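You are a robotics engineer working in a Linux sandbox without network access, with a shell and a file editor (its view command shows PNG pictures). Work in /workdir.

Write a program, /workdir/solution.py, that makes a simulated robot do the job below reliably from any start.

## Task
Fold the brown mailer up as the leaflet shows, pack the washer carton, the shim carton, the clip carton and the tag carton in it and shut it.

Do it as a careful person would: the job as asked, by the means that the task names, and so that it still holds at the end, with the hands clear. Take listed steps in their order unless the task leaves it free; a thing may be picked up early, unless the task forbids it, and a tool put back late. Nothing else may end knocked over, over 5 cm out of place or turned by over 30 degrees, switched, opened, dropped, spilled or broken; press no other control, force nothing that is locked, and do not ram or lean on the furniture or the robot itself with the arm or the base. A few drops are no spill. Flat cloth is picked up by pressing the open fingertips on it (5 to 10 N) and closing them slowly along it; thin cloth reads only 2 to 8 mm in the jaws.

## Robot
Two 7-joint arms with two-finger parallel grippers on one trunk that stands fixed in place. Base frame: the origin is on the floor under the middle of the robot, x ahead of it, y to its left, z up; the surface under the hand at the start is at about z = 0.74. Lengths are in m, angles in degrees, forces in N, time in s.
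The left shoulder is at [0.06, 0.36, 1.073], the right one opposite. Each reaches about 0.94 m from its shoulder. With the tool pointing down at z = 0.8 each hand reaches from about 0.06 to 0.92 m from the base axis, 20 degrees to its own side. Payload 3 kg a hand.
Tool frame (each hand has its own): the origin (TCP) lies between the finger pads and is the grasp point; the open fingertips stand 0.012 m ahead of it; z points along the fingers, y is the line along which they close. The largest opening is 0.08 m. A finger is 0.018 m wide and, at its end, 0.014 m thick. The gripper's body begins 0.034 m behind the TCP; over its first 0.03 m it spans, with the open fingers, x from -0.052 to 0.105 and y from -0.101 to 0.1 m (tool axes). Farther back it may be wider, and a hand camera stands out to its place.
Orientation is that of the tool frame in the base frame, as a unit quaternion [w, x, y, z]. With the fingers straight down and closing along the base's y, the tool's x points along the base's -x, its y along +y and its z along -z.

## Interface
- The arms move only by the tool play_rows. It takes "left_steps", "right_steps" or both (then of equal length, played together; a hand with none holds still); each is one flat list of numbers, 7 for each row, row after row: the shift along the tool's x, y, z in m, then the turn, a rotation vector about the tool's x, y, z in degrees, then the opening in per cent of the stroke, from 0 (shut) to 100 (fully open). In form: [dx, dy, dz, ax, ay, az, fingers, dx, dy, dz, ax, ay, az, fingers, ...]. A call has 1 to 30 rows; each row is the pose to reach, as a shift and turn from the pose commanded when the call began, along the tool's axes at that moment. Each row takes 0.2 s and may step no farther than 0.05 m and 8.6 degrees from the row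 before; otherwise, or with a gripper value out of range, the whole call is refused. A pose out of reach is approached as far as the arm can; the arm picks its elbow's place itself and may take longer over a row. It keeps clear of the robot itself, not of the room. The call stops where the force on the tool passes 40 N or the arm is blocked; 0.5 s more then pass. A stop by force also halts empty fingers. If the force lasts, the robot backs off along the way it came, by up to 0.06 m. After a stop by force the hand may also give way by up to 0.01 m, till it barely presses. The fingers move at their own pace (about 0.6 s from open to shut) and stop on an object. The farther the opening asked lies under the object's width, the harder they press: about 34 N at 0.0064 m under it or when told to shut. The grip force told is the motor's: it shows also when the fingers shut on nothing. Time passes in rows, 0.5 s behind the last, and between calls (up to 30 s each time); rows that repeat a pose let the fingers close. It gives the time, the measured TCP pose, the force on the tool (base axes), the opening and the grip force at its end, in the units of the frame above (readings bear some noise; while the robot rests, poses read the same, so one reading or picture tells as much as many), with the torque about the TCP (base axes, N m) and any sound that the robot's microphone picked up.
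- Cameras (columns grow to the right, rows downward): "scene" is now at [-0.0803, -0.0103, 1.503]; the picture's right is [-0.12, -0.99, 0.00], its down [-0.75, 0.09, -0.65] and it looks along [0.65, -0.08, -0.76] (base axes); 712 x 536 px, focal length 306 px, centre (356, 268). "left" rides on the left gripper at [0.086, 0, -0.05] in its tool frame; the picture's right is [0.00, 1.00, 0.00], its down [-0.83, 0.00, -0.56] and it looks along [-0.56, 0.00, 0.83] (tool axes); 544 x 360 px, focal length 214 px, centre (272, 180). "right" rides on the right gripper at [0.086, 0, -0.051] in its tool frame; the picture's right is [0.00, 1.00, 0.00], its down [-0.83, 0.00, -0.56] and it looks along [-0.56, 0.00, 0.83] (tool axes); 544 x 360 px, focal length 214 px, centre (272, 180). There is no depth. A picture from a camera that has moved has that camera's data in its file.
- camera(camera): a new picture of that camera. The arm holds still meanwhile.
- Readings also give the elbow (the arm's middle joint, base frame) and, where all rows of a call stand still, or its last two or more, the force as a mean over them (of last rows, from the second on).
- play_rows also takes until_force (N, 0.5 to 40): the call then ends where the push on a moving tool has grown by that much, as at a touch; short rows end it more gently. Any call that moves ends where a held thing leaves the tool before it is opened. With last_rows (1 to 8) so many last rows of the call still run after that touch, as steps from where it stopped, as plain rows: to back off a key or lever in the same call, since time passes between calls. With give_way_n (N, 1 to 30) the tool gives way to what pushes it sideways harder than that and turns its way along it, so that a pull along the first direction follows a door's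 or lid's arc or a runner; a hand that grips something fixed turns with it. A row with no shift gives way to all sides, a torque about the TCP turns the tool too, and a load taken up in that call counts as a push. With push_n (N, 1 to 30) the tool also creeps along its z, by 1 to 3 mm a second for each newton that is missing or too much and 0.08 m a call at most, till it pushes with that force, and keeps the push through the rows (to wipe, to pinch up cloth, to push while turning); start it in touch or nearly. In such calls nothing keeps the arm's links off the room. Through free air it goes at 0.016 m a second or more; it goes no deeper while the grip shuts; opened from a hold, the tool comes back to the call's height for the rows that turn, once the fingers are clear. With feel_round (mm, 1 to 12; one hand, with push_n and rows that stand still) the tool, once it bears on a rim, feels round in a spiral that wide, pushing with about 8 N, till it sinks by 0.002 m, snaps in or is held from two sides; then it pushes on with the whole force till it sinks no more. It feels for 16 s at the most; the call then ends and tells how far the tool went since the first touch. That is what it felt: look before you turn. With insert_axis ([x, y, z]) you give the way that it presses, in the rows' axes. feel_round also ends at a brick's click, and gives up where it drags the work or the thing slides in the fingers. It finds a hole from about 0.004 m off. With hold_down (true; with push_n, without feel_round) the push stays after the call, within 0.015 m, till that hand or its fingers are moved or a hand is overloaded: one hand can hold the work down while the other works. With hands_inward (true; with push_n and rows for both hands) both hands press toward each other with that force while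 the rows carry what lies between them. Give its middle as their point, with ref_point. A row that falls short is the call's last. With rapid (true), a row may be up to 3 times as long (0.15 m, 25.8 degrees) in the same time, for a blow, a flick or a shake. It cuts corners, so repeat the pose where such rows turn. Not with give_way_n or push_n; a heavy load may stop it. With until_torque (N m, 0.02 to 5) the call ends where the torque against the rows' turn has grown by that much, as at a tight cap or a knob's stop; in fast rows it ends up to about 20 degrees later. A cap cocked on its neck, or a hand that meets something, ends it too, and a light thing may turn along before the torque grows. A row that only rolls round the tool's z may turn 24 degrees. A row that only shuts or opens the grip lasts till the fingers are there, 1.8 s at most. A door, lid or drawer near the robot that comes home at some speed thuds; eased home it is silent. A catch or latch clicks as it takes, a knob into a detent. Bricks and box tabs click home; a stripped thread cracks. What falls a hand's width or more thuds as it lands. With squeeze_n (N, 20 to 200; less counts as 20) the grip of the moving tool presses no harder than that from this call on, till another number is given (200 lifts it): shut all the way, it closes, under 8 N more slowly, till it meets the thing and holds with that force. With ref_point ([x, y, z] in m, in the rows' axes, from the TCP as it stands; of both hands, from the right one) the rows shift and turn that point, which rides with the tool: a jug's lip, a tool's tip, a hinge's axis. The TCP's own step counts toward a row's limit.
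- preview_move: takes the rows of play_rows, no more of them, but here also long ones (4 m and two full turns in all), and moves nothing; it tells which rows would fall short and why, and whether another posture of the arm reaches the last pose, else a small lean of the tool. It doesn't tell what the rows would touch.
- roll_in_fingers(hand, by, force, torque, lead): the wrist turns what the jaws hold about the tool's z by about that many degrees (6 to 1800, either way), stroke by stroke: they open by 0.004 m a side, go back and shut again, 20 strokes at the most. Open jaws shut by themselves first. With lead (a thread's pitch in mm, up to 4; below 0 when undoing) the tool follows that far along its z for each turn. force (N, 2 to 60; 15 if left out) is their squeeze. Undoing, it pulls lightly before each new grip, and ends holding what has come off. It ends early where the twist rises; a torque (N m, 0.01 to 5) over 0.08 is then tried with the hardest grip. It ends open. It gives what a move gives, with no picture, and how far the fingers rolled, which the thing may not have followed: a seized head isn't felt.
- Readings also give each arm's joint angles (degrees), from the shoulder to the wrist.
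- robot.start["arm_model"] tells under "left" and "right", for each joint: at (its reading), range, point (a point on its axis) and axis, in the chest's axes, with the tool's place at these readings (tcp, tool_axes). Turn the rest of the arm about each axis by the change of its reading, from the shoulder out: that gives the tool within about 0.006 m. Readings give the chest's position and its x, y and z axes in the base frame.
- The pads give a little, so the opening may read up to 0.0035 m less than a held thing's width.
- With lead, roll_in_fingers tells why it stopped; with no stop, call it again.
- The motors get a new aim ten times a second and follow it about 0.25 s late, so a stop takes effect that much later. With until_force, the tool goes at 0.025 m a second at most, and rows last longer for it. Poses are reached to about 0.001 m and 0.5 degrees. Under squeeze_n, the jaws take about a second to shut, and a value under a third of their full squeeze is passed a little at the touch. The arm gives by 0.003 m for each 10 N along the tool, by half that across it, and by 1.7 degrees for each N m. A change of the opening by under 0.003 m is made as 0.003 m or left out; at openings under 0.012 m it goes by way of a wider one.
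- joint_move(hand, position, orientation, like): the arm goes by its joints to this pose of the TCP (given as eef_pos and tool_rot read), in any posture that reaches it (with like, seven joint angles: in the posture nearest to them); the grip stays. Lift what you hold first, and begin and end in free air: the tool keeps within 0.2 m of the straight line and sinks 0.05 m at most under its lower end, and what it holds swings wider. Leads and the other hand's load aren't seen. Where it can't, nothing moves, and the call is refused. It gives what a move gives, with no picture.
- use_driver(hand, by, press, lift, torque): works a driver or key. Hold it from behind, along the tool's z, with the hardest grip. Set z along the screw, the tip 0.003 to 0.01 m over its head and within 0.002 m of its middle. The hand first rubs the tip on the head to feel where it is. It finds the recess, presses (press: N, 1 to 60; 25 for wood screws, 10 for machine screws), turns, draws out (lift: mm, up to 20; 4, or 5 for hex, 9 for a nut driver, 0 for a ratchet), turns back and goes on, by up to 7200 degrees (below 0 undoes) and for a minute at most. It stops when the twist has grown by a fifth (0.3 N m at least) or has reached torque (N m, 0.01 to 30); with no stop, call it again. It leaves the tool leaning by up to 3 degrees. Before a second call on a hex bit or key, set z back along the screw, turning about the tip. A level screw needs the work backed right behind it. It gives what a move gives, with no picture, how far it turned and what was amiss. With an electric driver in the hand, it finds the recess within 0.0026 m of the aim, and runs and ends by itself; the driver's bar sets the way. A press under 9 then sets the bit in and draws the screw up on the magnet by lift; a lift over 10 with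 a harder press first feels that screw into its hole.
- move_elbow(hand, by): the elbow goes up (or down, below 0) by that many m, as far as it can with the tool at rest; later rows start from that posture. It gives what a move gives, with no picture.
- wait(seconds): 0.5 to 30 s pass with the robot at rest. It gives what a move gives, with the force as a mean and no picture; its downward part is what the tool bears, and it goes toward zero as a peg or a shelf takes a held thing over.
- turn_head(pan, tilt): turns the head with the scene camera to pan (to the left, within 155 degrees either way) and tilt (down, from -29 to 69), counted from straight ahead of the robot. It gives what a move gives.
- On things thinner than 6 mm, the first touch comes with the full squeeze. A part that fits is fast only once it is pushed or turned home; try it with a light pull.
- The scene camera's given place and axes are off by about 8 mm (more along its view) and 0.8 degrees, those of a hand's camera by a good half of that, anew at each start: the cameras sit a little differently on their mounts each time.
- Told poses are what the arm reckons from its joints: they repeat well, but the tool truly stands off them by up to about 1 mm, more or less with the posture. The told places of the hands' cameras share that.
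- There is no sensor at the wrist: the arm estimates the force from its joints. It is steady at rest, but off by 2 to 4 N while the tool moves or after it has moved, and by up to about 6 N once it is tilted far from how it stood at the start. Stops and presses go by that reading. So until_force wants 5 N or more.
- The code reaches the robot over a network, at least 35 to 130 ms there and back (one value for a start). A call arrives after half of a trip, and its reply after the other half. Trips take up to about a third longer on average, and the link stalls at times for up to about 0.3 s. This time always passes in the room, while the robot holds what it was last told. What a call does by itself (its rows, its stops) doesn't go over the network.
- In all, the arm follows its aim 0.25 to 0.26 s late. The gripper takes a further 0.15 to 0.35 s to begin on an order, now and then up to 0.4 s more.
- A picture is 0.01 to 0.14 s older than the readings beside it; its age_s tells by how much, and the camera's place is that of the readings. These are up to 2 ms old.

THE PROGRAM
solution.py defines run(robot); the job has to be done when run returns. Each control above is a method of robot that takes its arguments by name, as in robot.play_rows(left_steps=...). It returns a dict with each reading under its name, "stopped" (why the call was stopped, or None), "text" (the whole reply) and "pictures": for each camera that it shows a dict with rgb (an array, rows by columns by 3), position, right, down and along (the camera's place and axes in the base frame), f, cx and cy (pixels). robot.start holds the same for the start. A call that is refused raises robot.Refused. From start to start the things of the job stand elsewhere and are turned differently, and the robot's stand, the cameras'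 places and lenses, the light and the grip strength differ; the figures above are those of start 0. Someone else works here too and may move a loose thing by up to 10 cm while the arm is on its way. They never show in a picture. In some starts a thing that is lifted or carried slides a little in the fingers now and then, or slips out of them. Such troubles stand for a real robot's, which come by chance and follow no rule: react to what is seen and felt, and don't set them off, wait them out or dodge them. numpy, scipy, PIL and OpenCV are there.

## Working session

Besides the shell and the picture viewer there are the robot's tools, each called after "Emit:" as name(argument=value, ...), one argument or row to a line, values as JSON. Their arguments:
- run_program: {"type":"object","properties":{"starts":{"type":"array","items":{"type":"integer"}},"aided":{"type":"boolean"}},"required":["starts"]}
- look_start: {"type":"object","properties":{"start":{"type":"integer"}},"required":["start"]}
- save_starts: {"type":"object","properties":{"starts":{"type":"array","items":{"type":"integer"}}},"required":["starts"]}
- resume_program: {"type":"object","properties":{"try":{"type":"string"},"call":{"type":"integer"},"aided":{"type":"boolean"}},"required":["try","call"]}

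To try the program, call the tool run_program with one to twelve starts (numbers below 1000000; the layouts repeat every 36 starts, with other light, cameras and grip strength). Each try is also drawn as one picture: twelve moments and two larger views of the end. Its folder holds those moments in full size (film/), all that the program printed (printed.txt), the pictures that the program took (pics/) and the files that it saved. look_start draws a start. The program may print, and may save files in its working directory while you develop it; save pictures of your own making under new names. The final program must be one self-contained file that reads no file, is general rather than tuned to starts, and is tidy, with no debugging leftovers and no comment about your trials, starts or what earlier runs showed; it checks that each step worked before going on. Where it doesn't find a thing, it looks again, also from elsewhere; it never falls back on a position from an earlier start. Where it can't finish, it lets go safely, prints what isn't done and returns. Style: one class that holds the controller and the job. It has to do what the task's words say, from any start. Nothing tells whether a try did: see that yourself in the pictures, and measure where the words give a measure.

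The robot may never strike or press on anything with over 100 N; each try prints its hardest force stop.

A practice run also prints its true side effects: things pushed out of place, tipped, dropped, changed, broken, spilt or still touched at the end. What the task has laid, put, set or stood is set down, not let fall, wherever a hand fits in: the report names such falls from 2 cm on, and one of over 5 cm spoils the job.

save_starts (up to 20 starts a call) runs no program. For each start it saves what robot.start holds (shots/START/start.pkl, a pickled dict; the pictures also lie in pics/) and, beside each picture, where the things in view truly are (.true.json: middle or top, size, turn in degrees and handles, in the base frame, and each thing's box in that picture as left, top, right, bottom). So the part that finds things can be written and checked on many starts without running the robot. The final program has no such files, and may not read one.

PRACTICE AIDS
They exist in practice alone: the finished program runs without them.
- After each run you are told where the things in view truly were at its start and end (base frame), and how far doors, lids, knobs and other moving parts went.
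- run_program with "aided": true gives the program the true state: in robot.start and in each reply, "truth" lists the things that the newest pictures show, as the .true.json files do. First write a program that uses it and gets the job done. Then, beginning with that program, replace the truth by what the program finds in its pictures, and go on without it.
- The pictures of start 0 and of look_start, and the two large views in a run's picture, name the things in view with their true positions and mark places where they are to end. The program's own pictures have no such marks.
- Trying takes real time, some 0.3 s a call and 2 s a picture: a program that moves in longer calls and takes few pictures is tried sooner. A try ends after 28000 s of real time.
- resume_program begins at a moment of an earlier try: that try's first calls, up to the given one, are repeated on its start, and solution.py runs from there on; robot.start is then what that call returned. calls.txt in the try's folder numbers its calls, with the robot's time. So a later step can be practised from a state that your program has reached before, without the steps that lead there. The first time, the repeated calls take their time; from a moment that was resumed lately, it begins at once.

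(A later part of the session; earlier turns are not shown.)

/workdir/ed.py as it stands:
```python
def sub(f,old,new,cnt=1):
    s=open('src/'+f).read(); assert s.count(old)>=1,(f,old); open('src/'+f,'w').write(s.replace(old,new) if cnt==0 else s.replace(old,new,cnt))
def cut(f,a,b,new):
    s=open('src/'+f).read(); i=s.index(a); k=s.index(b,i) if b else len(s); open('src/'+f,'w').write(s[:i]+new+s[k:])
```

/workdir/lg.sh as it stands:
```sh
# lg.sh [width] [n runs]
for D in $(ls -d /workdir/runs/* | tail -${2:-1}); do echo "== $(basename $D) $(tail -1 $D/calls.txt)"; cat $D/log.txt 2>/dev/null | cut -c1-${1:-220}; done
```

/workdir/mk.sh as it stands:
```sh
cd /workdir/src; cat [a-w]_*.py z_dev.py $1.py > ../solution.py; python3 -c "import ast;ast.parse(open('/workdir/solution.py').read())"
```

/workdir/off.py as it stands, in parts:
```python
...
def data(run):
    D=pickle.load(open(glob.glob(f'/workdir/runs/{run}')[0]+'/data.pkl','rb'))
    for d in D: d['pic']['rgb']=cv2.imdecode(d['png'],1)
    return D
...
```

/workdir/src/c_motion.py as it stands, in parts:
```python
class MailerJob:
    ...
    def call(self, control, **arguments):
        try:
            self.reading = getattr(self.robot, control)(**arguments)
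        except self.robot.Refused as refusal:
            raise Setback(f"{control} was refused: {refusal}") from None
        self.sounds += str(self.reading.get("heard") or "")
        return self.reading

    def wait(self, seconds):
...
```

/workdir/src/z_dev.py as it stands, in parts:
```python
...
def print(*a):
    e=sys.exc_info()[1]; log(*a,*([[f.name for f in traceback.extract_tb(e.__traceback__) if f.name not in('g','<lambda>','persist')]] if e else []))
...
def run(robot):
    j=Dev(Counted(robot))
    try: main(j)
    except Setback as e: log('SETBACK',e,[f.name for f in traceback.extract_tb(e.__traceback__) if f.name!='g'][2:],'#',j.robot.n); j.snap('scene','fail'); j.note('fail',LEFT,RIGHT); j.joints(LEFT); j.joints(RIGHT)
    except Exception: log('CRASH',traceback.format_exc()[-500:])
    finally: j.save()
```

Emit:
run_program(
  starts=[1,5],
  aided=true,
)

```text
start 1: the program ran to its end; ended at 53 s after 33 calls; force stops 0; side effects: none; picture: runs/060_start1/film.png
truly, at the start (base frame, m): brown mailer middle [0.471, -0.068, 0.741], turned -81.0 degrees; washer carton middle [0.541, 0.259, 0.749], turned -9.0 degrees; brown mailer inside top [0.475, -0.067, 0.743], turned -81.0 degrees; shim carton middle [0.729, 0.132, 0.749], turned 34.0 degrees; clip carton middle [0.507, -0.363, 0.749], turned 49.0 degrees; tag carton middle [0.604, -0.283, 0.749], turned 141.0 degrees; brown mailer right inner wall middle [0.503, -0.264, 0.741], turned to 0.0 degrees (shut 90.0, open 0.0); brown mailer right wall top middle [0.497, -0.23, 0.741], turned to 0.0 degrees (shut 90.0, open 0.0); brown mailer right outer wall middle [0.492, -0.196, 0.741], turned to -0.0 degrees (shut 90.0, open 0.0); knurled nut middle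 [0.488, -0.465, 0.749], turned -90.0 degrees; brown mailer right back ear middle [0.579, -0.173, 0.741], turned to 0.0 degrees (shut 90.0, open 0.0); brown mailer right front ear middle [0.402, -0.201, 0.741], turned to -0.0 degrees (shut 90.0, open 0.0); brown mailer left inner wall middle [0.44, 0.129, 0.741], turned to 0.0 degrees (shut 90.0, open 0.0); clamp strap middle [0.563, -0.5, 0.746], turned -90.0 degrees; heel block middle [0.648, -0.47, 0.75], turned -90.0 degrees; brown mailer left wall top middle [0.446, 0.095, 0.741], turned to 0.0 degrees (shut 90.0, open 0.0)
truly, at the end (base frame, m): brown mailer middle [0.471, -0.068, 0.741], turned -81.0 degrees; washer carton middle [0.541, 0.259, 0.749], turned -9.0 degrees; brown mailer inside top [0.475, -0.067, 0.743], turned -81.0 degrees; shim carton middle [0.729, 0.132, 0.749], turned 34.0 degrees; clip carton middle [0.507, -0.363, 0.749], turned 49.0 degrees; tag carton middle [0.65, -0.281, 0.749], turned 173.0 degrees; brown mailer right back ear middle [0.579, -0.173, 0.741], turned to 0.0 degrees (shut 90.0, open 0.0); brown mailer right inner wall middle [0.503, -0.264, 0.741], turned to 0.0 degrees (shut 90.0, open 0.0); brown mailer right wall top middle [0.497, -0.23, 0.741], turned to 0.0 degrees (shut 90.0, open 0.0); brown mailer right lid wing middle [0.667, -0.148, 0.741], turned to 0.0 degrees (shut 90.0, open 0.0); brown mailer right outer wall middle [0.492, -0.196, 0.741], turned to -0.0 degrees (shut 90.0, open 0.0); heel block middle [0.648, -0.47, 0.75], turned -90.0 degrees; knurled nut middle [0.488, -0.465, 0.749], turned -90.0 degrees; clamp strap middle [0.563, -0.5, 0.746], turned -90.0 degrees; brown mailer right front ear middle [0.402, -0.201, 0.741], turned to -0.0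 degrees (shut 90.0, open 0.0); brown mailer back wall middle [0.561, -0.053, 0.741], turned to -0.0 degrees (shut 90.0, open 0.0)
truly, parts that move: brown mailer right inner wall turns from 90 (shut) to 0 (open) degrees: 0 at the start, 0 to 0 on the way, 0 at the end; brown mailer right wall top turns from 90 (shut) to 0 (open) degrees: 0 at the start, 0 to 0 on the way, 0 at the end; brown mailer right outer wall turns from 90 (shut) to 0 (open) degrees: -0 at the start, -0 to -0 on the way, -0 at the end; brown mailer right back ear turns from 90 (shut) to 0 (open) degrees: 0 at the start, 0 to 0 on the way, 0 at the end; brown mailer right front ear turns from 90 (shut) to 0 (open) degrees: -0 at the start, -0 to -0 on the way, -0 at the end; brown mailer left inner wall turns from 90 (shut) to 0 (open) degrees: 0 at the start, 0 to 0 on the way, 0 at the end; brown mailer left wall top turns from 90 (shut) to 0 (open) degrees: 0 at the start, 0 to 0 on the way, 0 at the end; brown mailer right lid wing turns from 90 (shut) to 0 (open) degrees: 0 at the start, 0 to 0 on the way, 0 at the end

start 5: the program ran to its end; ended at 57 s after 35 calls; force stops 0; side effects: none; picture: runs/060_start5/film.png
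truly, at the start (base frame, m): brown mailer middle [0.513, 0.038, 0.741], turned -110.0 degrees; washer carton middle [0.429, 0.309, 0.749], turned -153.0 degrees; brown mailer inside top [0.517, 0.037, 0.743], turned -110.0 degrees; shim carton middle [0.552, 0.308, 0.749], turned 14.0 degrees; clip carton middle [0.512, -0.276, 0.749], turned 121.0 degrees; tag carton middle [0.604, -0.276, 0.749], turned 23.0 degrees; brown mailer left inner wall middle [0.581, 0.225, 0.741], turned to 0.0 degrees (shut 90.0, open 0.0); brown mailer right back ear middle [0.555, -0.106, 0.741], turned to 0.0 degrees (shut 90.0, open 0.0); brown mailer right lid wing middle [0.644, -0.127, 0.741], turned to 0.0 degrees (shut 90.0, open 0.0); brown mailer left wall top middle [0.569, 0.193, 0.741], turned to 0.0 degrees (shut 90.0, open 0.0); brown mailer right inner wall middle [0.445, -0.149, 0.741], turned to 0.0 degrees (shut 90.0, open 0.0); knurled nut middle [0.488, -0.415, 0.749], turned -90.0 degrees; heel block middle [0.648, -0.42, 0.75], turned -90.0 degrees; brown mailer right wall top middle [0.456, -0.117, 0.741], turned to 0.0 degrees (shut 90.0, open 0.0); brown mailer left outer wall middle [0.557, 0.16, 0.741], turned to -0.0 degrees (shut 90.0, open 0.0); clamp strap middle [0.563, -0.45, 0.746], turned -90.0 degrees
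truly, at the end (base frame, m): brown mailer middle [0.442, -0.001, 0.742], turned -91.0 degrees; washer carton middle [0.429, 0.309, 0.749], turned -153.0 degrees; brown mailer inside top [0.446, -0.001, 0.743], turned -91.0 degrees; shim carton middle [0.552, 0.308, 0.749], turned 14.0 degrees; clip carton middle [0.512, -0.276, 0.749], turned 121.0 degrees; tag carton middle [0.604, -0.276, 0.749], turned 23.0 degrees; brown mailer left front ear middle [0.354, 0.121, 0.742], turned to 0.4 degrees (shut 90.0, open 0.0); brown mailer right back ear middle [0.53, -0.123, 0.742], turned to 0.1 degrees (shut 90.0, open 0.0); brown mailer right wall top middle [0.44, -0.166, 0.742], turned to 0.0 degrees (shut 90.0, open 0.0); brown mailer left wall top middle [0.444, 0.164, 0.742], turned to 0.0 degrees (shut 90.0, open 0.0); brown mailer right inner wall middle [0.44, -0.2, 0.742], turned to 0.0 degrees (shut 90.0, open 0.0); brown mailer left inner wall middle [0.444, 0.198, 0.742], turned to 0.0 degrees (shut 90.0, open 0.0); brown mailer right outer wall middle [0.441, -0.131, 0.742], turned to -0.0 degrees (shut 90.0, open 0.0); brown mailer left outer wall middle [0.443, 0.129, 0.742], turned to 0.0 degrees (shut 90.0, open 0.0); brown mailer right lid wing middle [0.621, -0.113, 0.742], turned to 0.0 degrees (shut 90.0, open 0.0); brown mailer front wall middle [0.352, 0.0, 0.741], turned to -0.0 degrees (shut 90.0, open 0.0)
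truly, parts that move: brown mailer left inner wall turns from 90 (shut) to 0 (open) degrees: 0 at the start, 0 to 0 on the way, 0 at the end; brown mailer right back ear turns from 90 (shut) to 0 (open) degrees: 0 at the start, 0 to 0.1 on the way, 0.1 at the end; brown mailer right lid wing turns from 90 (shut) to 0 (open) degrees: 0 at the start, 0 to 0 on the way, 0 at the end; brown mailer left wall top turns from 90 (shut) to 0 (open) degrees: 0 at the start, 0 to 0 on the way, 0 at the end; brown mailer right inner wall turns from 90 (shut) to 0 (open) degrees: 0 at the start, 0 to 0 on the way, 0 at the end; brown mailer right wall top turns from 90 (shut) to 0 (open) degrees: 0 at the start, 0 to 0 on the way, 0 at the end; brown mailer left outer wall turns from 90 (shut) to 0 (open) degrees: -0 at the start, -0 to -0 on the way, 0 at the end; brown mailer right outer wall turns from 90 (shut) to 0 (open) degrees: -0 at the start, -0 to -0 on the way, -0 at the end
```

```bash
cd /workdir && sh lg.sh 300 2
```

```text
== 060_start1 33 52.7 s camera
   match 0.79
33 #21 survey[]->None | m[0, -1, 1] 0 t0 
   spot tag 0.96 [1.1 0.9] -1
   note #28 carry: {'stopped in row 9 (right hand)': 'the held thing left the tool'}
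Setback: stopped in row 9 (right hand): the held thing left the tool; the commanded pose is now the measured one ['carry', 'move']
   spot tag 0.91 [ 1.4 -0.5] 0
CRASH ap(t['yaw']-s.yaw,180):.0f} t{t['tilt']}" if t else '')+(f" hold{np.round(s.hold,1).tolist()}" if s.hold else '')); s.state(name); return r
    ~~~~~~^^^^^^^^^^^^^^^^^^^^^^^^^^^^^^^^^^^^^^^^^^^^^^^^^^^^^^^^^^^^^^^^^^^^^^^^^^^^^^^^^^^^^^^^^^^^^^^^^^^^^^^^^^^^^^^^^^^^^^^^^^^^^^^^^^^^^^^^^^^^^^^^^^^^^^^^^^^^^^^^^^^^^^^^^^^^^^^^^^^^^^^^^^^^^^^^^^^^^^^^^^^^^^^^^^^^^^^^^^^^^^^^^^
  File "solution.py", line 1481, in note
    log(f"{s.reading['t']:.0f} {tag}{o}")
           ~~~~~~~~~^^^^^
KeyError: 't'

== 060_start5 35 56.6 s camera
   match 0.77
33 #21 survey[]->None | m[0, 0, 1] 0 t0 
   locate 1.8 bare/agree 3/126 err[0.3, 1.8] -0.0
   locate 4.4 bare/agree 0/202 err[-0.0, 1.7] 0.5
CRASH ap(t['yaw']-s.yaw,180):.0f} t{t['tilt']}" if t else '')+(f" hold{np.round(s.hold,1).tolist()}" if s.hold else '')); s.state(name); return r
    ~~~~~~^^^^^^^^^^^^^^^^^^^^^^^^^^^^^^^^^^^^^^^^^^^^^^^^^^^^^^^^^^^^^^^^^^^^^^^^^^^^^^^^^^^^^^^^^^^^^^^^^^^^^^^^^^^^^^^^^^^^^^^^^^^^^^^^^^^^^^^^^^^^^^^^^^^^^^^^^^^^^^^^^^^^^^^^^^^^^^^^^^^^^^^^^^^^^^^^^^^^^^^^^^^^^^^^^^^^^^^^^^^^^^^^^^
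  File "solution.py", line 1481, in note
    log(f"{s.reading['t']:.0f} {tag}{o}")
           ~~~~~~~~~^^^^^
KeyError: 't'
```

```bash
cd /workdir && python3 - <<'E'
from ed import *
sub('c_motion.py','''            self.reading = getattr(self.robot, control)(**arguments)
''','''            reply = getattr(self.robot, control)(**arguments)
''')
sub('c_motion.py','''        self.sounds += str(self.reading.get("heard") or "")
        return self.reading
''','''        self.reading = {**self.reading, **reply}
        self.sounds += str(reply.get("heard") or "")
        return reply
''')
sub('z_dev.py',"traceback.format_exc()[-500:]","'\\n'.join(l[:160] for l in traceback.format_exc().split('\\n') if '^^' not in l)[-900:]")
E
sh mk.sh x2 && python3 lint.py; grep -n "def look" -A8 src_054/d_vision.py | head -20
```

```text
undefined set()
attrs set()
3:    def look(self, camera):
4-        return self.view_of(camera, self.robot.camera(camera=camera)["pictures"][camera])
5-
6-    def view_of(self, camera, picture):
7-        """A picture as tones (warmth and greenness, counted from the card's, and brightness)."""
8-        smooth = cv2.GaussianBlur(picture["rgb"].astype(np.float32), (0, 0), 0.6)
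9-        red, green, blue = np.log(smooth + 4).transpose(2, 0, 1)
10-        tones = np.dstack([red - blue, 2 * green - red - blue, green]) - self.tint[camera]
11-        view = View(camera, 1000 * np.array(picture["position"]),
```

Emit:
run_program(
  starts=[1,5],
  aided=true,
)

```text
start 1: the program ran to its end; ended at 544 s after 300 calls; force stops 6, the hardest at 48 N; side effects: none; picture: runs/061_start1/film.png
truly, at the start (base frame, m): brown mailer middle [0.471, -0.068, 0.741], turned -81.0 degrees; washer carton middle [0.541, 0.259, 0.749], turned -9.0 degrees; brown mailer inside top [0.475, -0.067, 0.743], turned -81.0 degrees; shim carton middle [0.729, 0.132, 0.749], turned 34.0 degrees; clip carton middle [0.507, -0.363, 0.749], turned 49.0 degrees; tag carton middle [0.604, -0.283, 0.749], turned 141.0 degrees; brown mailer right inner wall middle [0.503, -0.264, 0.741], turned to 0.0 degrees (shut 90.0, open 0.0); brown mailer right wall top middle [0.497, -0.23, 0.741], turned to 0.0 degrees (shut 90.0, open 0.0); brown mailer right outer wall middle [0.492, -0.196, 0.741], turned to -0.0 degrees (shut 90.0, open 0.0); knurled nut middle [0.488, -0.465, 0.749], turned -90.0 degrees; brown mailer right back ear middle [0.579, -0.173, 0.741], turned to 0.0 degrees (shut 90.0, open 0.0); brown mailer right front ear middle [0.402, -0.201, 0.741], turned to -0.0 degrees (shut 90.0, open 0.0); brown mailer left inner wall middle [0.44, 0.129, 0.741], turned to 0.0 degrees (shut 90.0, open 0.0); clamp strap middle [0.563, -0.5, 0.746], turned -90.0 degrees; heel block middle [0.648, -0.47, 0.75], turned -90.0 degrees; brown mailer left wall top middle [0.446, 0.095, 0.741], turned to 0.0 degrees (shut 90.0, open 0.0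)
truly, at the end (base frame, m): brown mailer middle [0.461, 0.002, 0.741], turned -90.0 degrees; washer carton middle [0.664, 0.254, 0.749], turned 0.0 degrees; brown mailer inside top [0.465, 0.002, 0.743], turned -90.0 degrees; shim carton middle [0.729, 0.132, 0.749], turned 34.0 degrees; clip carton middle [0.506, -0.369, 0.749], turned 0.0 degrees; tag carton middle [0.66, -0.281, 0.749], turned 180.0 degrees; knurled nut middle [0.488, -0.465, 0.749], turned -90.0 degrees; thick washer middle [0.488, -0.535, 0.744], turned -90.0 degrees; clamp strap middle [0.563, -0.5, 0.746], turned -90.0 degrees; brown mailer left wall top middle [0.46, 0.144, 0.79], turned to 53.7 degrees (shut 90.0, open 0.0); brown mailer left lid wing middle [0.537, 0.113, 0.86], turned to 0.7 degrees (shut 90.0, open 0.0); brown mailer right lid wing middle [0.539, -0.108, 0.86], turned to 0.3 degrees (shut 90.0, open 0.0); brown mailer left inner wall middle [0.461, 0.116, 0.806], turned to 56.8 degrees (shut 90.0, open 0.0); brown mailer right wall top middle [0.462, -0.093, 0.804], turned to 92.5 degrees (shut 90.0, open 0.0); brown mailer left outer wall middle [0.461, 0.123, 0.764], turned to 44.9 degrees (shut 90.0, open 0.0); heel block middle [0.648, -0.47, 0.75], turned -90.0 degrees
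truly, parts that move: brown mailer right inner wall turns from 90 (shut) to 0 (open) degrees: 0 at the start, 0 to 109.7 on the way, 86.9 at the end; brown mailer right wall top turns from 90 (shut) to 0 (open) degrees: 0 at the start, -0.1 to 99.2 on the way, 92.5 at the end; brown mailer right outer wall turns from 90 (shut) to 0 (open) degrees: -0 at the start, -0 to 90.4 on the way, 89.6 at the end; brown mailer right back ear turns from 90 (shut) to 0 (open) degrees: 0 at the start, -66.4 to 156.5 on the way, 89.5 at the end; brown mailer right front ear turns from 90 (shut) to 0 (open) degrees: -0 at the start, -0 to 153.7 on the way, 89.5 at the end; brown mailer left inner wall turns from 90 (shut) to 0 (open) degrees: 0 at the start, 0 to 111.3 on the way, 56.8 at the end; brown mailer left wall top turns from 90 (shut) to 0 (open) degrees: 0 at the start, 0 to 99.1 on the way, 53.7 at the end; brown mailer right lid wing turns from 90 (shut) to 0 (open) degrees: 0 at the start, -1 to 0.4 on the way, 0.3 at the end

start 5: the program ran to its end; ended at 1124 s after 577 calls; force stops 0; side effects: none; picture: runs/061_start5/film.png
truly, at the start (base frame, m): brown mailer middle [0.513, 0.038, 0.741], turned -110.0 degrees; washer carton middle [0.429, 0.309, 0.749], turned -153.0 degrees; brown mailer inside top [0.517, 0.037, 0.743], turned -110.0 degrees; shim carton middle [0.552, 0.308, 0.749], turned 14.0 degrees; clip carton middle [0.512, -0.276, 0.749], turned 121.0 degrees; tag carton middle [0.604, -0.276, 0.749], turned 23.0 degrees; brown mailer left inner wall middle [0.581, 0.225, 0.741], turned to 0.0 degrees (shut 90.0, open 0.0); brown mailer right back ear middle [0.555, -0.106, 0.741], turned to 0.0 degrees (shut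 90.0, open 0.0); brown mailer right lid wing middle [0.644, -0.127, 0.741], turned to 0.0 degrees (shut 90.0, open 0.0); brown mailer left wall top middle [0.569, 0.193, 0.741], turned to 0.0 degrees (shut 90.0, open 0.0); brown mailer right inner wall middle [0.445, -0.149, 0.741], turned to 0.0 degrees (shut 90.0, open 0.0); knurled nut middle [0.488, -0.415, 0.749], turned -90.0 degrees; heel block middle [0.648, -0.42, 0.75], turned -90.0 degrees; brown mailer right wall top middle [0.456, -0.117, 0.741], turned to 0.0 degrees (shut 90.0, open 0.0); brown mailer left outer wall middle [0.557, 0.16, 0.741], turned to -0.0 degrees (shut 90.0, open 0.0); clamp strap middle [0.563, -0.45, 0.746], turned -90.0 degrees
truly, at the end (base frame, m): clip carton middle [0.426, -0.029, 0.752], turned 90.0 degrees; knurled nut middle [0.488, -0.415, 0.749], turned -90.0 degrees; thick washer middle [0.488, -0.485, 0.744], turned -90.0 degrees; clamp strap middle [0.563, -0.45, 0.746], turned -90.0 degrees; brown mailer left wall top middle [0.463, 0.098, 0.805], turned to 88.5 degrees (shut 90.0, open 0.0); brown mailer right wall top middle [0.459, -0.092, 0.804], turned to 92.5 degrees (shut 90.0, open 0.0); tee bolt middle [0.648, -0.485, 0.776], turned -90.0 degrees; die holder middle [0.443, -0.66, 0.749], turned -90.0 degrees; heel block middle [0.648, -0.42, 0.75], turned -90.0 degrees; brown mailer left outer wall middle [0.463, 0.101, 0.773], turned to 89.6 degrees (shut 90.0, open 0.0); brown mailer left lid wing middle [0.462, 0.085, 0.789], turned to 100.8 degrees (shut 90.0, open 0.0); brown mailer right outer wall middle [0.459, -0.096, 0.773], turned to 89.6 degrees (shut 90.0, open 0.0); brown mailer right lid wing middle [0.459, -0.081, 0.788], turned to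 97.7 degrees (shut 90.0, open 0.0); brown mailer right inner wall middle [0.46, -0.089, 0.773], turned to 86.8 degrees (shut 90.0, open 0.0); slotted bolster middle [0.589, -0.66, 0.76], turned -90.0 degrees
truly, parts that move: brown mailer left inner wall turns from 90 (shut) to 0 (open) degrees: 0 at the start, 0 to 111.3 on the way, 90.6 at the end; brown mailer right back ear turns from 90 (shut) to 0 (open) degrees: 0 at the start, -67.6 to 153.8 on the way, 89.5 at the end; brown mailer right lid wing turns from 90 (shut) to 0 (open) degrees: 0 at the start, -9.5 to 167.6 on the way, 97.7 at the end; brown mailer left wall top turns from 90 (shut) to 0 (open) degrees: 0 at the start, -0.1 to 99.2 on the way, 88.5 at the end; brown mailer right inner wall turns from 90 (shut) to 0 (open) degrees: 0 at the start, 0 to 105.4 on the way, 86.8 at the end; brown mailer right wall top turns from 90 (shut) to 0 (open) degrees: 0 at the start, 0 to 99.3 on the way, 92.5 at the end; brown mailer left outer wall turns from 90 (shut) to 0 (open) degrees: -0 at the start, -0.5 to 90.4 on the way, 89.6 at the end; brown mailer right outer wall turns from 90 (shut) to 0 (open) degrees: -0 at the start, -0 to 90.4 on the way, 89.6 at the end
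```

```bash
cd /workdir; cat runs/061_start1/log.txt | cut -c1-230
```

```text
   match 0.79
31 #21 survey[]->None | m[0, -1, 1] -0 t0 
   spot tag 0.95 [1.2 0.2] -1
48 #31 park['tag']->None c[240, 152, 9] 81 t0 | m[0, -1, 1] -0 t0 
   locate 1.2 bare/agree 3/115 err[-0.2, 2.0] -0.1
   locate 1.7 bare/agree 0/246 err[-0.9, 0.5] -0.1
73 #47 slide_blank[]->None | m[1, -1, 2] 0 t0 
   spot washer 0.91 [0.7 0.6] 0
92 #60 park['washer']->None c[-253, 222, 9] -90 t0 | m[1, -1, 2] 0 t0 
   spot clip 0.96 [0.7 2. ] 0
113 #72 park['clip']->None c[370, 65, 9] -90 t0 | m[1, -1, 2] 0 t0 
STAGE 0 True #72
   locate 0.5 bare/agree 0/212 err[-0.9, 1.0] -0.1
   locate 0.1 bare/agree 0/221 err[-0.9, 1.0] -0.1
   locate 4.4 bare/agree 0/172 err[-0.6, 2.0] -0.3
127 #82 fork_front[]->None hold[-1.0, -60.3, 52.3] | m[1, -2, 2] 0 t1 fw=21
STAGE 1 True #84
   locate 3.2 bare/agree 0/166 err[-0.3, 2.0] -0.3
157 #92 raise_back[]->None hold[-1.0, -59.7, 52.8] | m[0, -5, 2] -2 t0 fw=78 l=-32
193 #111 crease_back[]->None hold[-1.0, -59.7, 52.8] | m[0, -1, 2] -1 t1 bw=92 fw=66 rbe=-37
   locate 2.3 bare/agree 0/61 err[-0.2, 1.2] -0.1
   read back=90/90 lid=-15/-15
STAGE 2 True #116
   locate 2.9 bare/agree 0/54 err[-0.2, 1.2] 0.4
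   read back ear+=-36/-37
   read front ear+=0/1
222 #125 fold_ear[1, 1]->None hold[-1.0, -60.0, 52.7] | m[0, -1, 2] 1 t1 fw=89 rbe=90
239 #131 fold_ear[1, -1]->None hold[-1.0, -60.0, 52.7] | m[0, -1, 2] 1 t1 bw=88 fw=89 rbe=90 rfe=90
   locate 3.5 bare/agree 0/67 err[-0.3, 1.5] -0.1
   read back ear+=90/90
   read front ear+=93/90
STAGE 3 True #135
256 #141 raise_side[1]->None hold[-1.0, -60.0, 52.4] | m[0, 1, 2] -1 t0 bw=87 fw=89 lbe=-31 rfe=90
   read side+=42/84
   note #153 lock_side: {'heard': 'click, click'}
286 #156 lock_side[1]->True hold[-1.0, -60.0, 52.4] | m[0, 1, 2] -1 t0 bw=88 fw=90 lbe=-31 rbe=90 riw=87 row=90 rwt=93
STAGE 4 True #156
   locate 2.7 bare/agree 0/72 err[-0.3, 1.7] 0.1
   read back ear-=-30/-31
   read front ear-=0/0
323 #171 fold_ear[-1, 1]->None hold[1.0, 67.2, 53.2] | m[1, -2, 2] -0 t0 fw=90 lbe=90 rbe=90 rfe=90 riw=87 row=90 rwt=93
340 #177 fold_ear[-1, -1]->None hold[1.0, 67.2, 53.2] | m[1, -2, 2] -0 t0 fw=90 lfe=89 rbe=90 rfe=90 riw=87 row=90 rwt=92
   locate 3.2 bare/agree 0/95 err[-0.2, 1.5] -0.1
   read back ear-=90/90
   read front ear-=90/89
STAGE 5 True #181
356 #187 raise_side[-1]->None hold[1.0, 67.2, 52.6] | m[0, 0, 2] 0 t0 bw=90 fw=90 rbe=90 rfe=90 riw=87 row=90 rwt=92
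   read side-=42/84
   note #200 lock_side: {'stopped in row 5 (left hand)': 'the held thing left the tool'}
   note #211 lock_side: {'stopped in row 5 (left hand)': 'the held thing left the tool'}
422 #219 lock_side[-1]->False hold[1.0, 67.2, 52.6] | m[-1, 0, 2] 0 t0 bw=90 fw=90 liw=65 lwt=52 rbe=90 rfe=90 riw=87 row=90 rwt=92
   read side-=51/89
   note #227 lock_side: {'stopped in row 4 (left hand)': 'the force on the tool passed its limit at 40 N (the readings are from after the stop)'}
Setback: stopped in row 4 (left hand): the force on the tool passed its limit at 40 N (the readings are from after the stop); the commanded pose is now the measured one ['side_wall', 'lock_side', 'move']
   locate 3.3 bare/agree 0/38 err[-1.4, 1.6] 0.3
442 #232 recover[]->None hold[1.0, 67.9, 52.0] | m[1, -2, 2] -0 t0 bw=90 fw=90 lwt=54 rbe=90 rfe=90 riw=87 row=90 rwt=92
   read side-=48/49
   note #240 lock_side: {'stopped in row 4 (left hand)': 'the force on the tool passed its limit at 40 N (the readings are from after the stop)'}
Setback: stopped in row 4 (left hand): the force on the tool passed its limit at 40 N (the readings are from after the stop); the commanded pose is now the measured one ['side_wall', 'lock_side', 'move']
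   locate 3.3 bare/agree 0/41 err[-1.0, 2.1] -0.1
462 #245 recover[]->None hold[1.0, 67.9, 52.0] | m[1, -2, 2] 0 t0 bw=90 fw=90 lwt=54 rbe=90 rfe=90 riw=87 row=90 rwt=92
   read side-=48/47
   note #253 lock_side: {'stopped in row 3 (left hand)': 'the force on the tool passed its limit at 40 N (the readings are from after the stop)'}
Setback: stopped in row 3 (left hand): the force on the tool passed its limit at 40 N (the readings are from after the stop); the commanded pose is now the measured one ['side_wall', 'lock_side', 'move']
   locate 3.3 bare/agree 0/39 err[-0.3, 1.8] 0.1
481 #258 recover[]->None hold[1.0, 67.2, 52.1] | m[0, -2, 2] -0 t0 bw=90 fw=90 lwt=54 rbe=90 rfe=90 riw=87 row=90 rwt=92
   read side-=45/45
   note #266 lock_side: {'stopped in row 3 (left hand)': 'the force on the tool passed its limit at 40 N (the readings are from after the stop)'}
Setback: stopped in row 3 (left hand): the force on the tool passed its limit at 40 N (the readings are from after the stop); the commanded pose is now the measured one ['side_wall', 'lock_side', 'move']
   locate 2.6 bare/agree 0/40 err[-1.1, 1.6] 0.5
500 #271 recover[]->None hold[1.0, 68.0, 52.1] | m[1, -2, 2] -0 t0 bw=90 fw=90 lwt=54 rbe=90 rfe=90 riw=87 row=90 rwt=92
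   read side-=45/44
   note #279 lock_side: {'stopped in row 5 (left hand)': 'the force on the tool passed its limit at 48 N (the readings are from after the stop)'}
Setback: stopped in row 5 (left hand): the force on the tool passed its limit at 48 N (the readings are from after the stop); the commanded pose is now the measured one ['side_wall', 'lock_side', 'move']
   locate 2.3 bare/agree 0/39 err[-1.2, 1.4] 0.6
518 #284 recover[]->None hold[1.0, 68.4, 52.0] | m[1, -1, 2] -1 t0 bw=90 fw=90 lwt=54 rbe=90 rfe=90 riw=87 row=90 rwt=92
   read side-=48/45
   note #292 lock_side: {'stopped in row 4 (left hand)': 'the force on the tool passed its limit at 40 N (the readings are from after the stop)'}
Setback: stopped in row 4 (left hand): the force on the tool passed its limit at 40 N (the readings are from after the stop); the commanded pose is now the measured one ['side_wall', 'lock_side', 'move']
STAGE 6 False #292
Not done: locking the left side wall; letting go of the box; packing the first carton; packing the second carton; packing the third carton; packing the fourth carton; folding the tuck flap; folding the lid's wings; shutting the li
```

```bash
cd /workdir && cat runs/061_start5/log.txt | cut -c1-200 | sed 's/; the commanded pose is now the measured one//'
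```

```text
   match 0.77
32 #21 survey[]->None | m[0, -1, 1] 0 t0 
   locate 1.5 bare/agree 2/132 err[0.3, 1.9] -0.1
   locate 5.2 bare/agree 0/208 err[0.1, 2.1] 0.6
56 #35 slide_blank[]->None | m[0, -2, 2] -1 t0 
   spot tag 0.95 [2.8 1.4] 0
76 #48 park['tag']->None c[274, 218, 9] -90 t0 | m[0, -2, 2] -1 t0 
   spot shim 0.98 [-0.  -3.3] 0
97 #60 park['shim']->None c[-313, 217, 9] -90 t0 | m[0, -2, 2] -1 t0 
   spot clip 0.97 [ 1.9 -0.3] 0
119 #72 park['clip']->None c[369, -29, 9] -90 t0 | m[0, -2, 2] -1 t0 
   spot washer 0.90 [ 1.4 -3.8] 0
140 #84 park['washer']->None c[-246, 218, 9] -90 t0 | m[0, -2, 2] -1 t0 
STAGE 0 True #84
   locate 2.2 bare/agree 0/227 err[-1.5, 2.1] 0.3
   locate 0.5 bare/agree 0/232 err[-1.0, 1.9] 0.3
   locate 3.3 bare/agree 0/178 err[-1.5, 1.3] 0.3
157 #95 fork_front[]->None hold[-1.0, -59.3, 51.7] | m[1, -1, 2] -0 t1 fw=21
STAGE 1 True #97
   locate 3.5 bare/agree 0/156 err[-1.5, 2.6] -0.3
186 #105 raise_back[]->None hold[-1.0, -58.7, 52.4] | m[0, -5, 2] -1 t0 fw=78 l=-33
224 #125 crease_back[]->None hold[-1.0, -58.7, 52.4] | m[1, -1, 3] 0 t1 bw=93 fw=65 rbe=-38
   locate 1.9 bare/agree 0/54 err[-0.9, 1.8] -0.1
   read back=93/91 lid=-18/-15
STAGE 2 True #130
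   locate 3.1 bare/agree 0/52 err[-0.6, 1.7] -0.3
   read back ear+=-39/-38
   read front ear+=0/0
252 #139 fold_ear[1, 1]->None hold[-1.0, -59.4, 52.6] | m[1, -2, 2] 0 t1 fw=89 rbe=90
270 #145 fold_ear[1, -1]->None hold[-1.0, -59.4, 52.6] | m[1, -2, 2] 0 t1 bw=88 fw=89 rbe=90 rfe=90
   locate 3.0 bare/agree 0/55 err[-0.4, 1.7] -0.2
   read back ear+=90/90
   read front ear+=93/90
STAGE 3 True #149
286 #155 raise_side[1]->None hold[-1.0, -58.9, 52.6] | m[1, 0, 3] 0 t1 bw=88 fw=89 lbe=-33 rfe=90
   read side+=42/84
   note #166 lock_side: {'heard': 'click, click'}
316 #170 lock_side[1]->True hold[-1.0, -58.9, 52.6] | m[0, 0, 3] 0 t1 bw=88 fw=90 lbe=-33 riw=85 row=90 rwt=95
STAGE 4 True #170
   locate 2.8 bare/agree 0/56 err[-0.9, 1.8] 0.1
   read back ear-=-33/-33
   read front ear-=0/0
352 #185 fold_ear[-1, 1]->None hold[1.0, 68.1, 53.5] | m[1, -2, 2] -0 t0 fw=90 lbe=87 rbe=90 rfe=90 riw=86 row=90 rwt=94
370 #191 fold_ear[-1, -1]->None hold[1.0, 68.1, 53.5] | m[1, -2, 2] -0 t0 fw=90 lbe=87 lfe=89 rbe=90 rfe=90 riw=86 row=90 rwt=94
   locate 2.2 bare/agree 0/96 err[-0.4, 1.9] 0.1
   read back ear-=87/87
   read front ear-=90/89
STAGE 5 True #195
386 #201 raise_side[-1]->None hold[1.0, 67.7, 53.2] | m[0, 0, 2] -0 t0 bw=90 fw=90 l=-17 rbe=90 rfe=90 riw=86 row=90 rwt=94
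   read side-=42/83
449 #231 lock_side[-1]->False hold[1.0, 67.7, 53.2] | m[0, 0, 2] -0 t0 bw=90 fw=90 low=90 lwt=70 rbe=90 rfe=90 riw=86 row=90 rwt=94
   read side-=90/90
   note #241 lock_side: {'heard': 'click, click'}
475 #244 lock_side[-1]->True hold[1.0, 67.7, 53.2] | m[0, 0, 2] -0 t0 bw=90 fw=90 low=90 lwt=91 rbe=90 rfe=90 riw=86 row=90 rwt=94
STAGE 6 True #244
   locate 2.8 bare/agree 0/500 err[-1.1, 2.1] -0.1
   read lid=-17/-18
STAGE 7 True #256
   locate 2.8 bare/agree 0/192 err[-0.2, 4.3] 0.1
   spot shim 0.98 [-1.4 -2.9] 0
522 #271 stow['shim', 12]->True c[-33, 12, 12] 0 t0 | m[-4, 3, 1] -1 t0 bw=90 fw=90 lbe=90 liw=88 low=90 lwt=91 l=-18
STAGE 8 True #271
   locate 9.8 bare/agree 0/183 err[0.0, 4.0] -0.1
Setback: the mailer has been moved ['packing', 'stow', 'confirm_place']
   match 0.93
532 #277 recover[]->None | m[2, -3, 1] 1 t0 lwt=91 rwt=94
   locate 4.4 bare/agree 0/189 err[0.1, 4.2] -0.1
   spot washer 0.90 [-0.6 -3.4] 0
   note #287 carry: {'stopped in row 2 (left hand)': "the force on the tool changed by as much as was asked; the commanded pose now lies on the row's line, as far along as the tool got"}
560 #292 stow['washer', -30]->True c[-36, -37, 12] 7 t0 | m[-4, -5, 1] -1 t0 bw=90 fw=90 lbe=90 lfe=90 liw=88 low=90 lwt=91 l=-18
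STAGE 9 True #292
   locate 6.4 bare/agree 0/188 err[-0.0, 3.6] -0.2
   spot tag 0.97 [ 0.8 -1.3] 0
592 #309 stow['tag', 12]->True c[39, 11, 12] 3 t0 | m[6, -3, 1] 0 t0 l=-24 rfe=90 riw=86 row=90 rwt=93
STAGE 10 True #309
   locate 6.0 bare/agree 0/192 err[-0.7, 4.1] 0.2
   spot clip 0.88 [-0.2  6.7] 1
   note #320 carry: {'stopped in row 2 (right hand)': "the force on the tool changed by as much as was asked; the commanded pose now lies on the row's line, as far along as the tool got"}
619 #325 stow['clip', -30]->True c[37, -36, 21] -1 t18 | m[6, -3, 1] 0 t0 l=-24 rfe=90 riw=86 row=90 rwt=93
STAGE 11 True #325
   locate 5.0 bare/agree 0/499 err[-1.4, 2.6] 0.1
   read lid=-24/-24
   read tuck=3/0
658 #343 fold_tuck[1]->None | m[0, -2, 2] -0 t0 bw=89 fw=90 lbe=90 liw=89 low=90 lwt=92 l=-23 riw=86
   locate 1.9 bare/agree 0/502 err[-1.5, 1.8] 0.5
   read lid=-22/-23
   read tuck=63/65
STAGE 12 True #350
   locate 0.3 bare/agree 0/509 err[-1.3, 1.7] 0.5
   read lid=-22/-23
   read wing+=-3/-1
700 #365 fold_wing[1]->None | m[-1, -2, 2] 1 t0 bw=90 fw=90 lbe=90 lfe=90 liw=90 low=90 lwt=90 rlw=98 rwt=93
   locate 1.9 bare/agree 0/505 err[-0.8, 1.5] -0.4
   read lid=-18/-22
   read wing+=93/98
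   read wing-=-3/0
741 #383 fold_wing[-1]->None | m[-1, -2, 1] 0 t0 bw=90 fw=90 llw=101 lwt=89 l=-21 rbe=90 riw=86 rlw=98 row=90 rwt=94
   locate 2.8 bare/agree 0/508 err[-1.5, 1.6] -0.4
   read lid=-18/-21
   read wing+=93/98
   read wing-=96/101
STAGE 13 True #391
   locate 0.1 bare/agree 0/502 err[-1.6, 1.7] -0.4
   read lid=-18/-21
769 #404 clamp[-1]->None | m[2, -2, 1] 0 t0 bw=90 fw=90 liw=91 llw=101 low=90 lwt=89 l=-21 rlw=98 rwt=93 tf=64
786 #410 stand_lid[1]->None | m[2, -2, 1] 0 t0 bw=91 fw=90 liw=91 llw=101 low=90 lwt=89 l=5 riw=87 rlw=98 tf=64
   read lid=8/5
   note #417 shut_lid: {'stopped in row 6 (right hand)': 'the held thing left the tool'}
816 #423 shut_lid[1]->None | m[2, 1, 1] 0 t0 bw=89 fw=90 liw=91 llw=101 low=90 lwt=89 l=79 rlw=98 rwt=93 tf=98
   locate 4.1 bare/agree 0/516 err[-1.0, 1.6] 0.2
   read lid=78/79
   read lid=80/79
843 #440 clamp[-1]->None | m[1, -2, 1] -0 t0 bw=89 fw=90 llw=101 low=90 lwt=89 l=79 riw=87 rlw=98 row=90 rwt=93 tf=98
864 #447 shut_lid[1]->None | m[1, -2, 1] -0 t0 bw=90 fw=90 llw=101 low=90 lwt=89 l=84 riw=87 rlw=98 row=90 rwt=93 tf=95
   locate 1.4 bare/agree 0/597 err[-1.0, 0.3] 0.2
   read lid=84/84
   read lid=86/84
892 #464 clamp[-1]->None | m[1, 0, 1] -0 t0 bw=90 fw=90 llw=101 low=90 lwt=89 l=84 riw=87 rlw=98 row=90 rwt=93 tf=95
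912 #471 shut_lid[1]->None | m[1, 0, 1] -0 t0 bw=89 fw=90 llw=101 low=90 lwt=89 l=84 riw=87 rlw=98 row=90 rwt=93 tf=95
   locate 0.6 bare/agree 0/606 err[-1.1, 0.7] 0.2
   read lid=84/84
   read lid=86/84
940 #488 clamp[-1]->None | m[1, -1, 1] -0 t0 bw=89 fw=90 llw=101 low=90 lwt=89 l=84 riw=87 rlw=98 row=90 rwt=93 tf=95
960 #495 shut_lid[1]->None | m[1, -1, 1] -0 t0 bw=89 fw=90 llw=101 low=90 lwt=89 l=84 riw=87 rlw=98 row=90 rwt=93 tf=94
   locate 0.3 bare/agree 0/612 err[-1.0, 0.8] 0.2
   read lid=84/84
   read lid=86/84
988 #512 clamp[-1]->None | m[1, -1, 1] -0 t0 bw=89 fw=90 llw=101 low=90 lwt=89 l=84 riw=87 rlw=98 row=90 rwt=93 tf=95
1009 #519 shut_lid[1]->None | m[1, -1, 1] -0 t0 bw=89 fw=90 llw=101 low=90 lwt=89 l=84 riw=87 rlw=98 row=90 rwt=93 tf=94
   locate 0.2 bare/agree 0/607 err[-1.1, 0.9] 0.2
   read lid=84/84
   read lid=86/84
1038 #537 clamp[-1]->None | m[1, -1, 1] -0 t0 bw=89 fw=90 llw=101 low=90 lwt=89 l=84 riw=87 rlw=98 row=90 rwt=93 tf=95
1058 #544 shut_lid[1]->None | m[1, -1, 1] -0 t0 bw=90 fw=90 llw=101 low=90 lwt=89 l=84 riw=87 rlw=98 row=90 rwt=92 tf=95
   locate 0.5 bare/agree 0/603 err[-0.9, 0.6] 0.2
   read lid=84/84
   read lid=86/84
1087 #562 clamp[-1]->None | m[1, -1, 1] -0 t0 bw=90 fw=90 llw=101 low=90 lwt=89 l=84 riw=87 rlw=98 row=90 rwt=92 tf=95
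1108 #569 shut_lid[1]->None | m[1, -1, 1] -0 t0 bw=89 fw=90 llw=101 low=90 lwt=88 l=84 riw=87 rlw=98 row=90 rwt=92 tf=94
STAGE 14 False #570
Not done: shutting the lid
```

View /workdir/runs/061_start5/film.png

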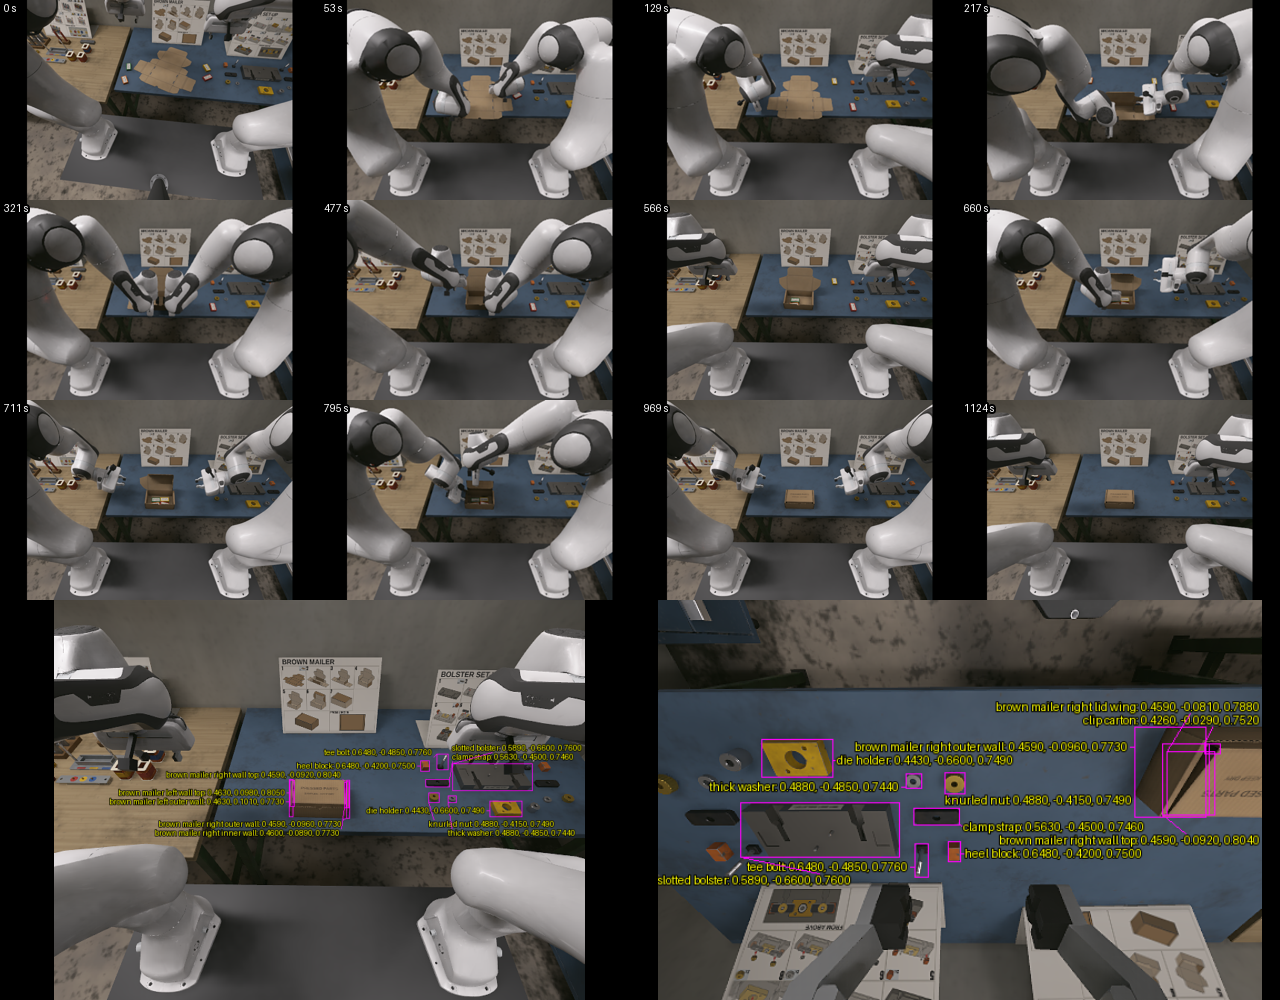

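```bash
cd /workdir && cat off.py mont.py; python3 - <<'E'
from off import *
D=data('061_start5')
for i,d in enumerate(D):
    if 'stow' in d['tag'] : print(i,d['n'],d['cam'],d['tag'])
E
```

```text
# offline helpers
import pickle,glob,sys,os,cv2,numpy as np
src=''.join(open(f).read() for f in sorted(glob.glob('/workdir/src/[a-w]_*.py')))
exec(compile(src,'built','exec'),globals())
def data(run):
    D=pickle.load(open(glob.glob(f'/workdir/runs/{run}')[0]+'/data.pkl','rb'))
    for d in D: d['pic']['rgb']=cv2.imdecode(d['png'],1)
    return D
class Fake:
    start={h+k:v for h in('left','right') for k,v in(('_tool_rot',[0,0,1,0]),('_eef_pos',[0,0,1]),('_gripper_width',.08))}
def job(): return MailerJob(Fake())
def tpose(d):
    m=d['truth']['brown mailer']; return np.array([m['centre'][0]*1000,m['centre'][1]*1000,740.]),m['yaw']
import sys,glob
from PIL import Image, ImageDraw
# mont.py out cols scale files...
out,cols,sc=sys.argv[1],int(sys.argv[2]),float(sys.argv[3]); fs=sys.argv[4:]
ims=[]
for f in fs:
    m=Image.open(f).convert('RGB'); m=m.resize((int(m.width*sc),int(m.height*sc)),Image.LANCZOS); ImageDraw.Draw(m).text((3,3),'/'.join(f.split('/')[-3::2]),fill=(255,255,0)); ims.append(m)
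w=max(m.width for m in ims); h=max(m.height for m in ims)
W=Image.new('RGB',(w*cols,h*((len(ims)+cols-1)//cols)))
for i,m in enumerate(ims): W.paste(m,(w*(i%cols),h*(i//cols)))
W.save(out)
33 257 scene stow<g<packing<persist
34 260 left pick_up<stow<g<packing
35 270 left lies_inside<stow<g<packing
36 272 scene stow<g<packing<persist
38 278 scene stow<g<packing<persist
39 281 left pick_up<stow<g<packing
40 291 left lies_inside<stow<g<packing
41 295 scene stow<g<packing<persist
42 298 right pick_up<stow<g<packing
43 308 right lies_inside<stow<g<packing
44 310 scene stow<g<packing<persist
45 314 right pick_up<stow<g<packing
46 324 right lies_inside<stow<g<packing
```

```bash
cd /workdir && cat > shw.py <<'E'
# shw.py RUN cols scale idx... : montage of the logged looks -> m1.png
from off import *
D=data(sys.argv[1]); cols=int(sys.argv[2]); sc=float(sys.argv[3])
ims=[]
for i in sys.argv[4:]:
    crop=None
    if ':' in i: i,c=i.split(':'); crop=list(map(int,c.split(',')))
    d=D[int(i)]; m=d['pic']['rgb'][...,::-1]
    if crop: m=m[crop[1]:crop[3],crop[0]:crop[2]]
    m=cv2.resize(m,None,fx=sc,fy=sc,interpolation=cv2.INTER_CUBIC).copy(); cv2.putText(m,f"{i} #{d['n']} {d['tag'][:22]}",(3,12),0,.4,(0,255,255)); ims.append(m)
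h=max(m.shape[0] for m in ims); w=max(m.shape[1] for m in ims)
W=np.zeros((h*((len(ims)+cols-1)//cols),w*cols,3),np.uint8)
for k,m in enumerate(ims): W[k//cols*h:k//cols*h+m.shape[0],k%cols*w:k%cols*w+m.shape[1]]=m
cv2.imwrite('m1.png',W)
E
python3 shw.py 061_start5 2 1.1 35 40 43 46
```

```text
(no output)
```

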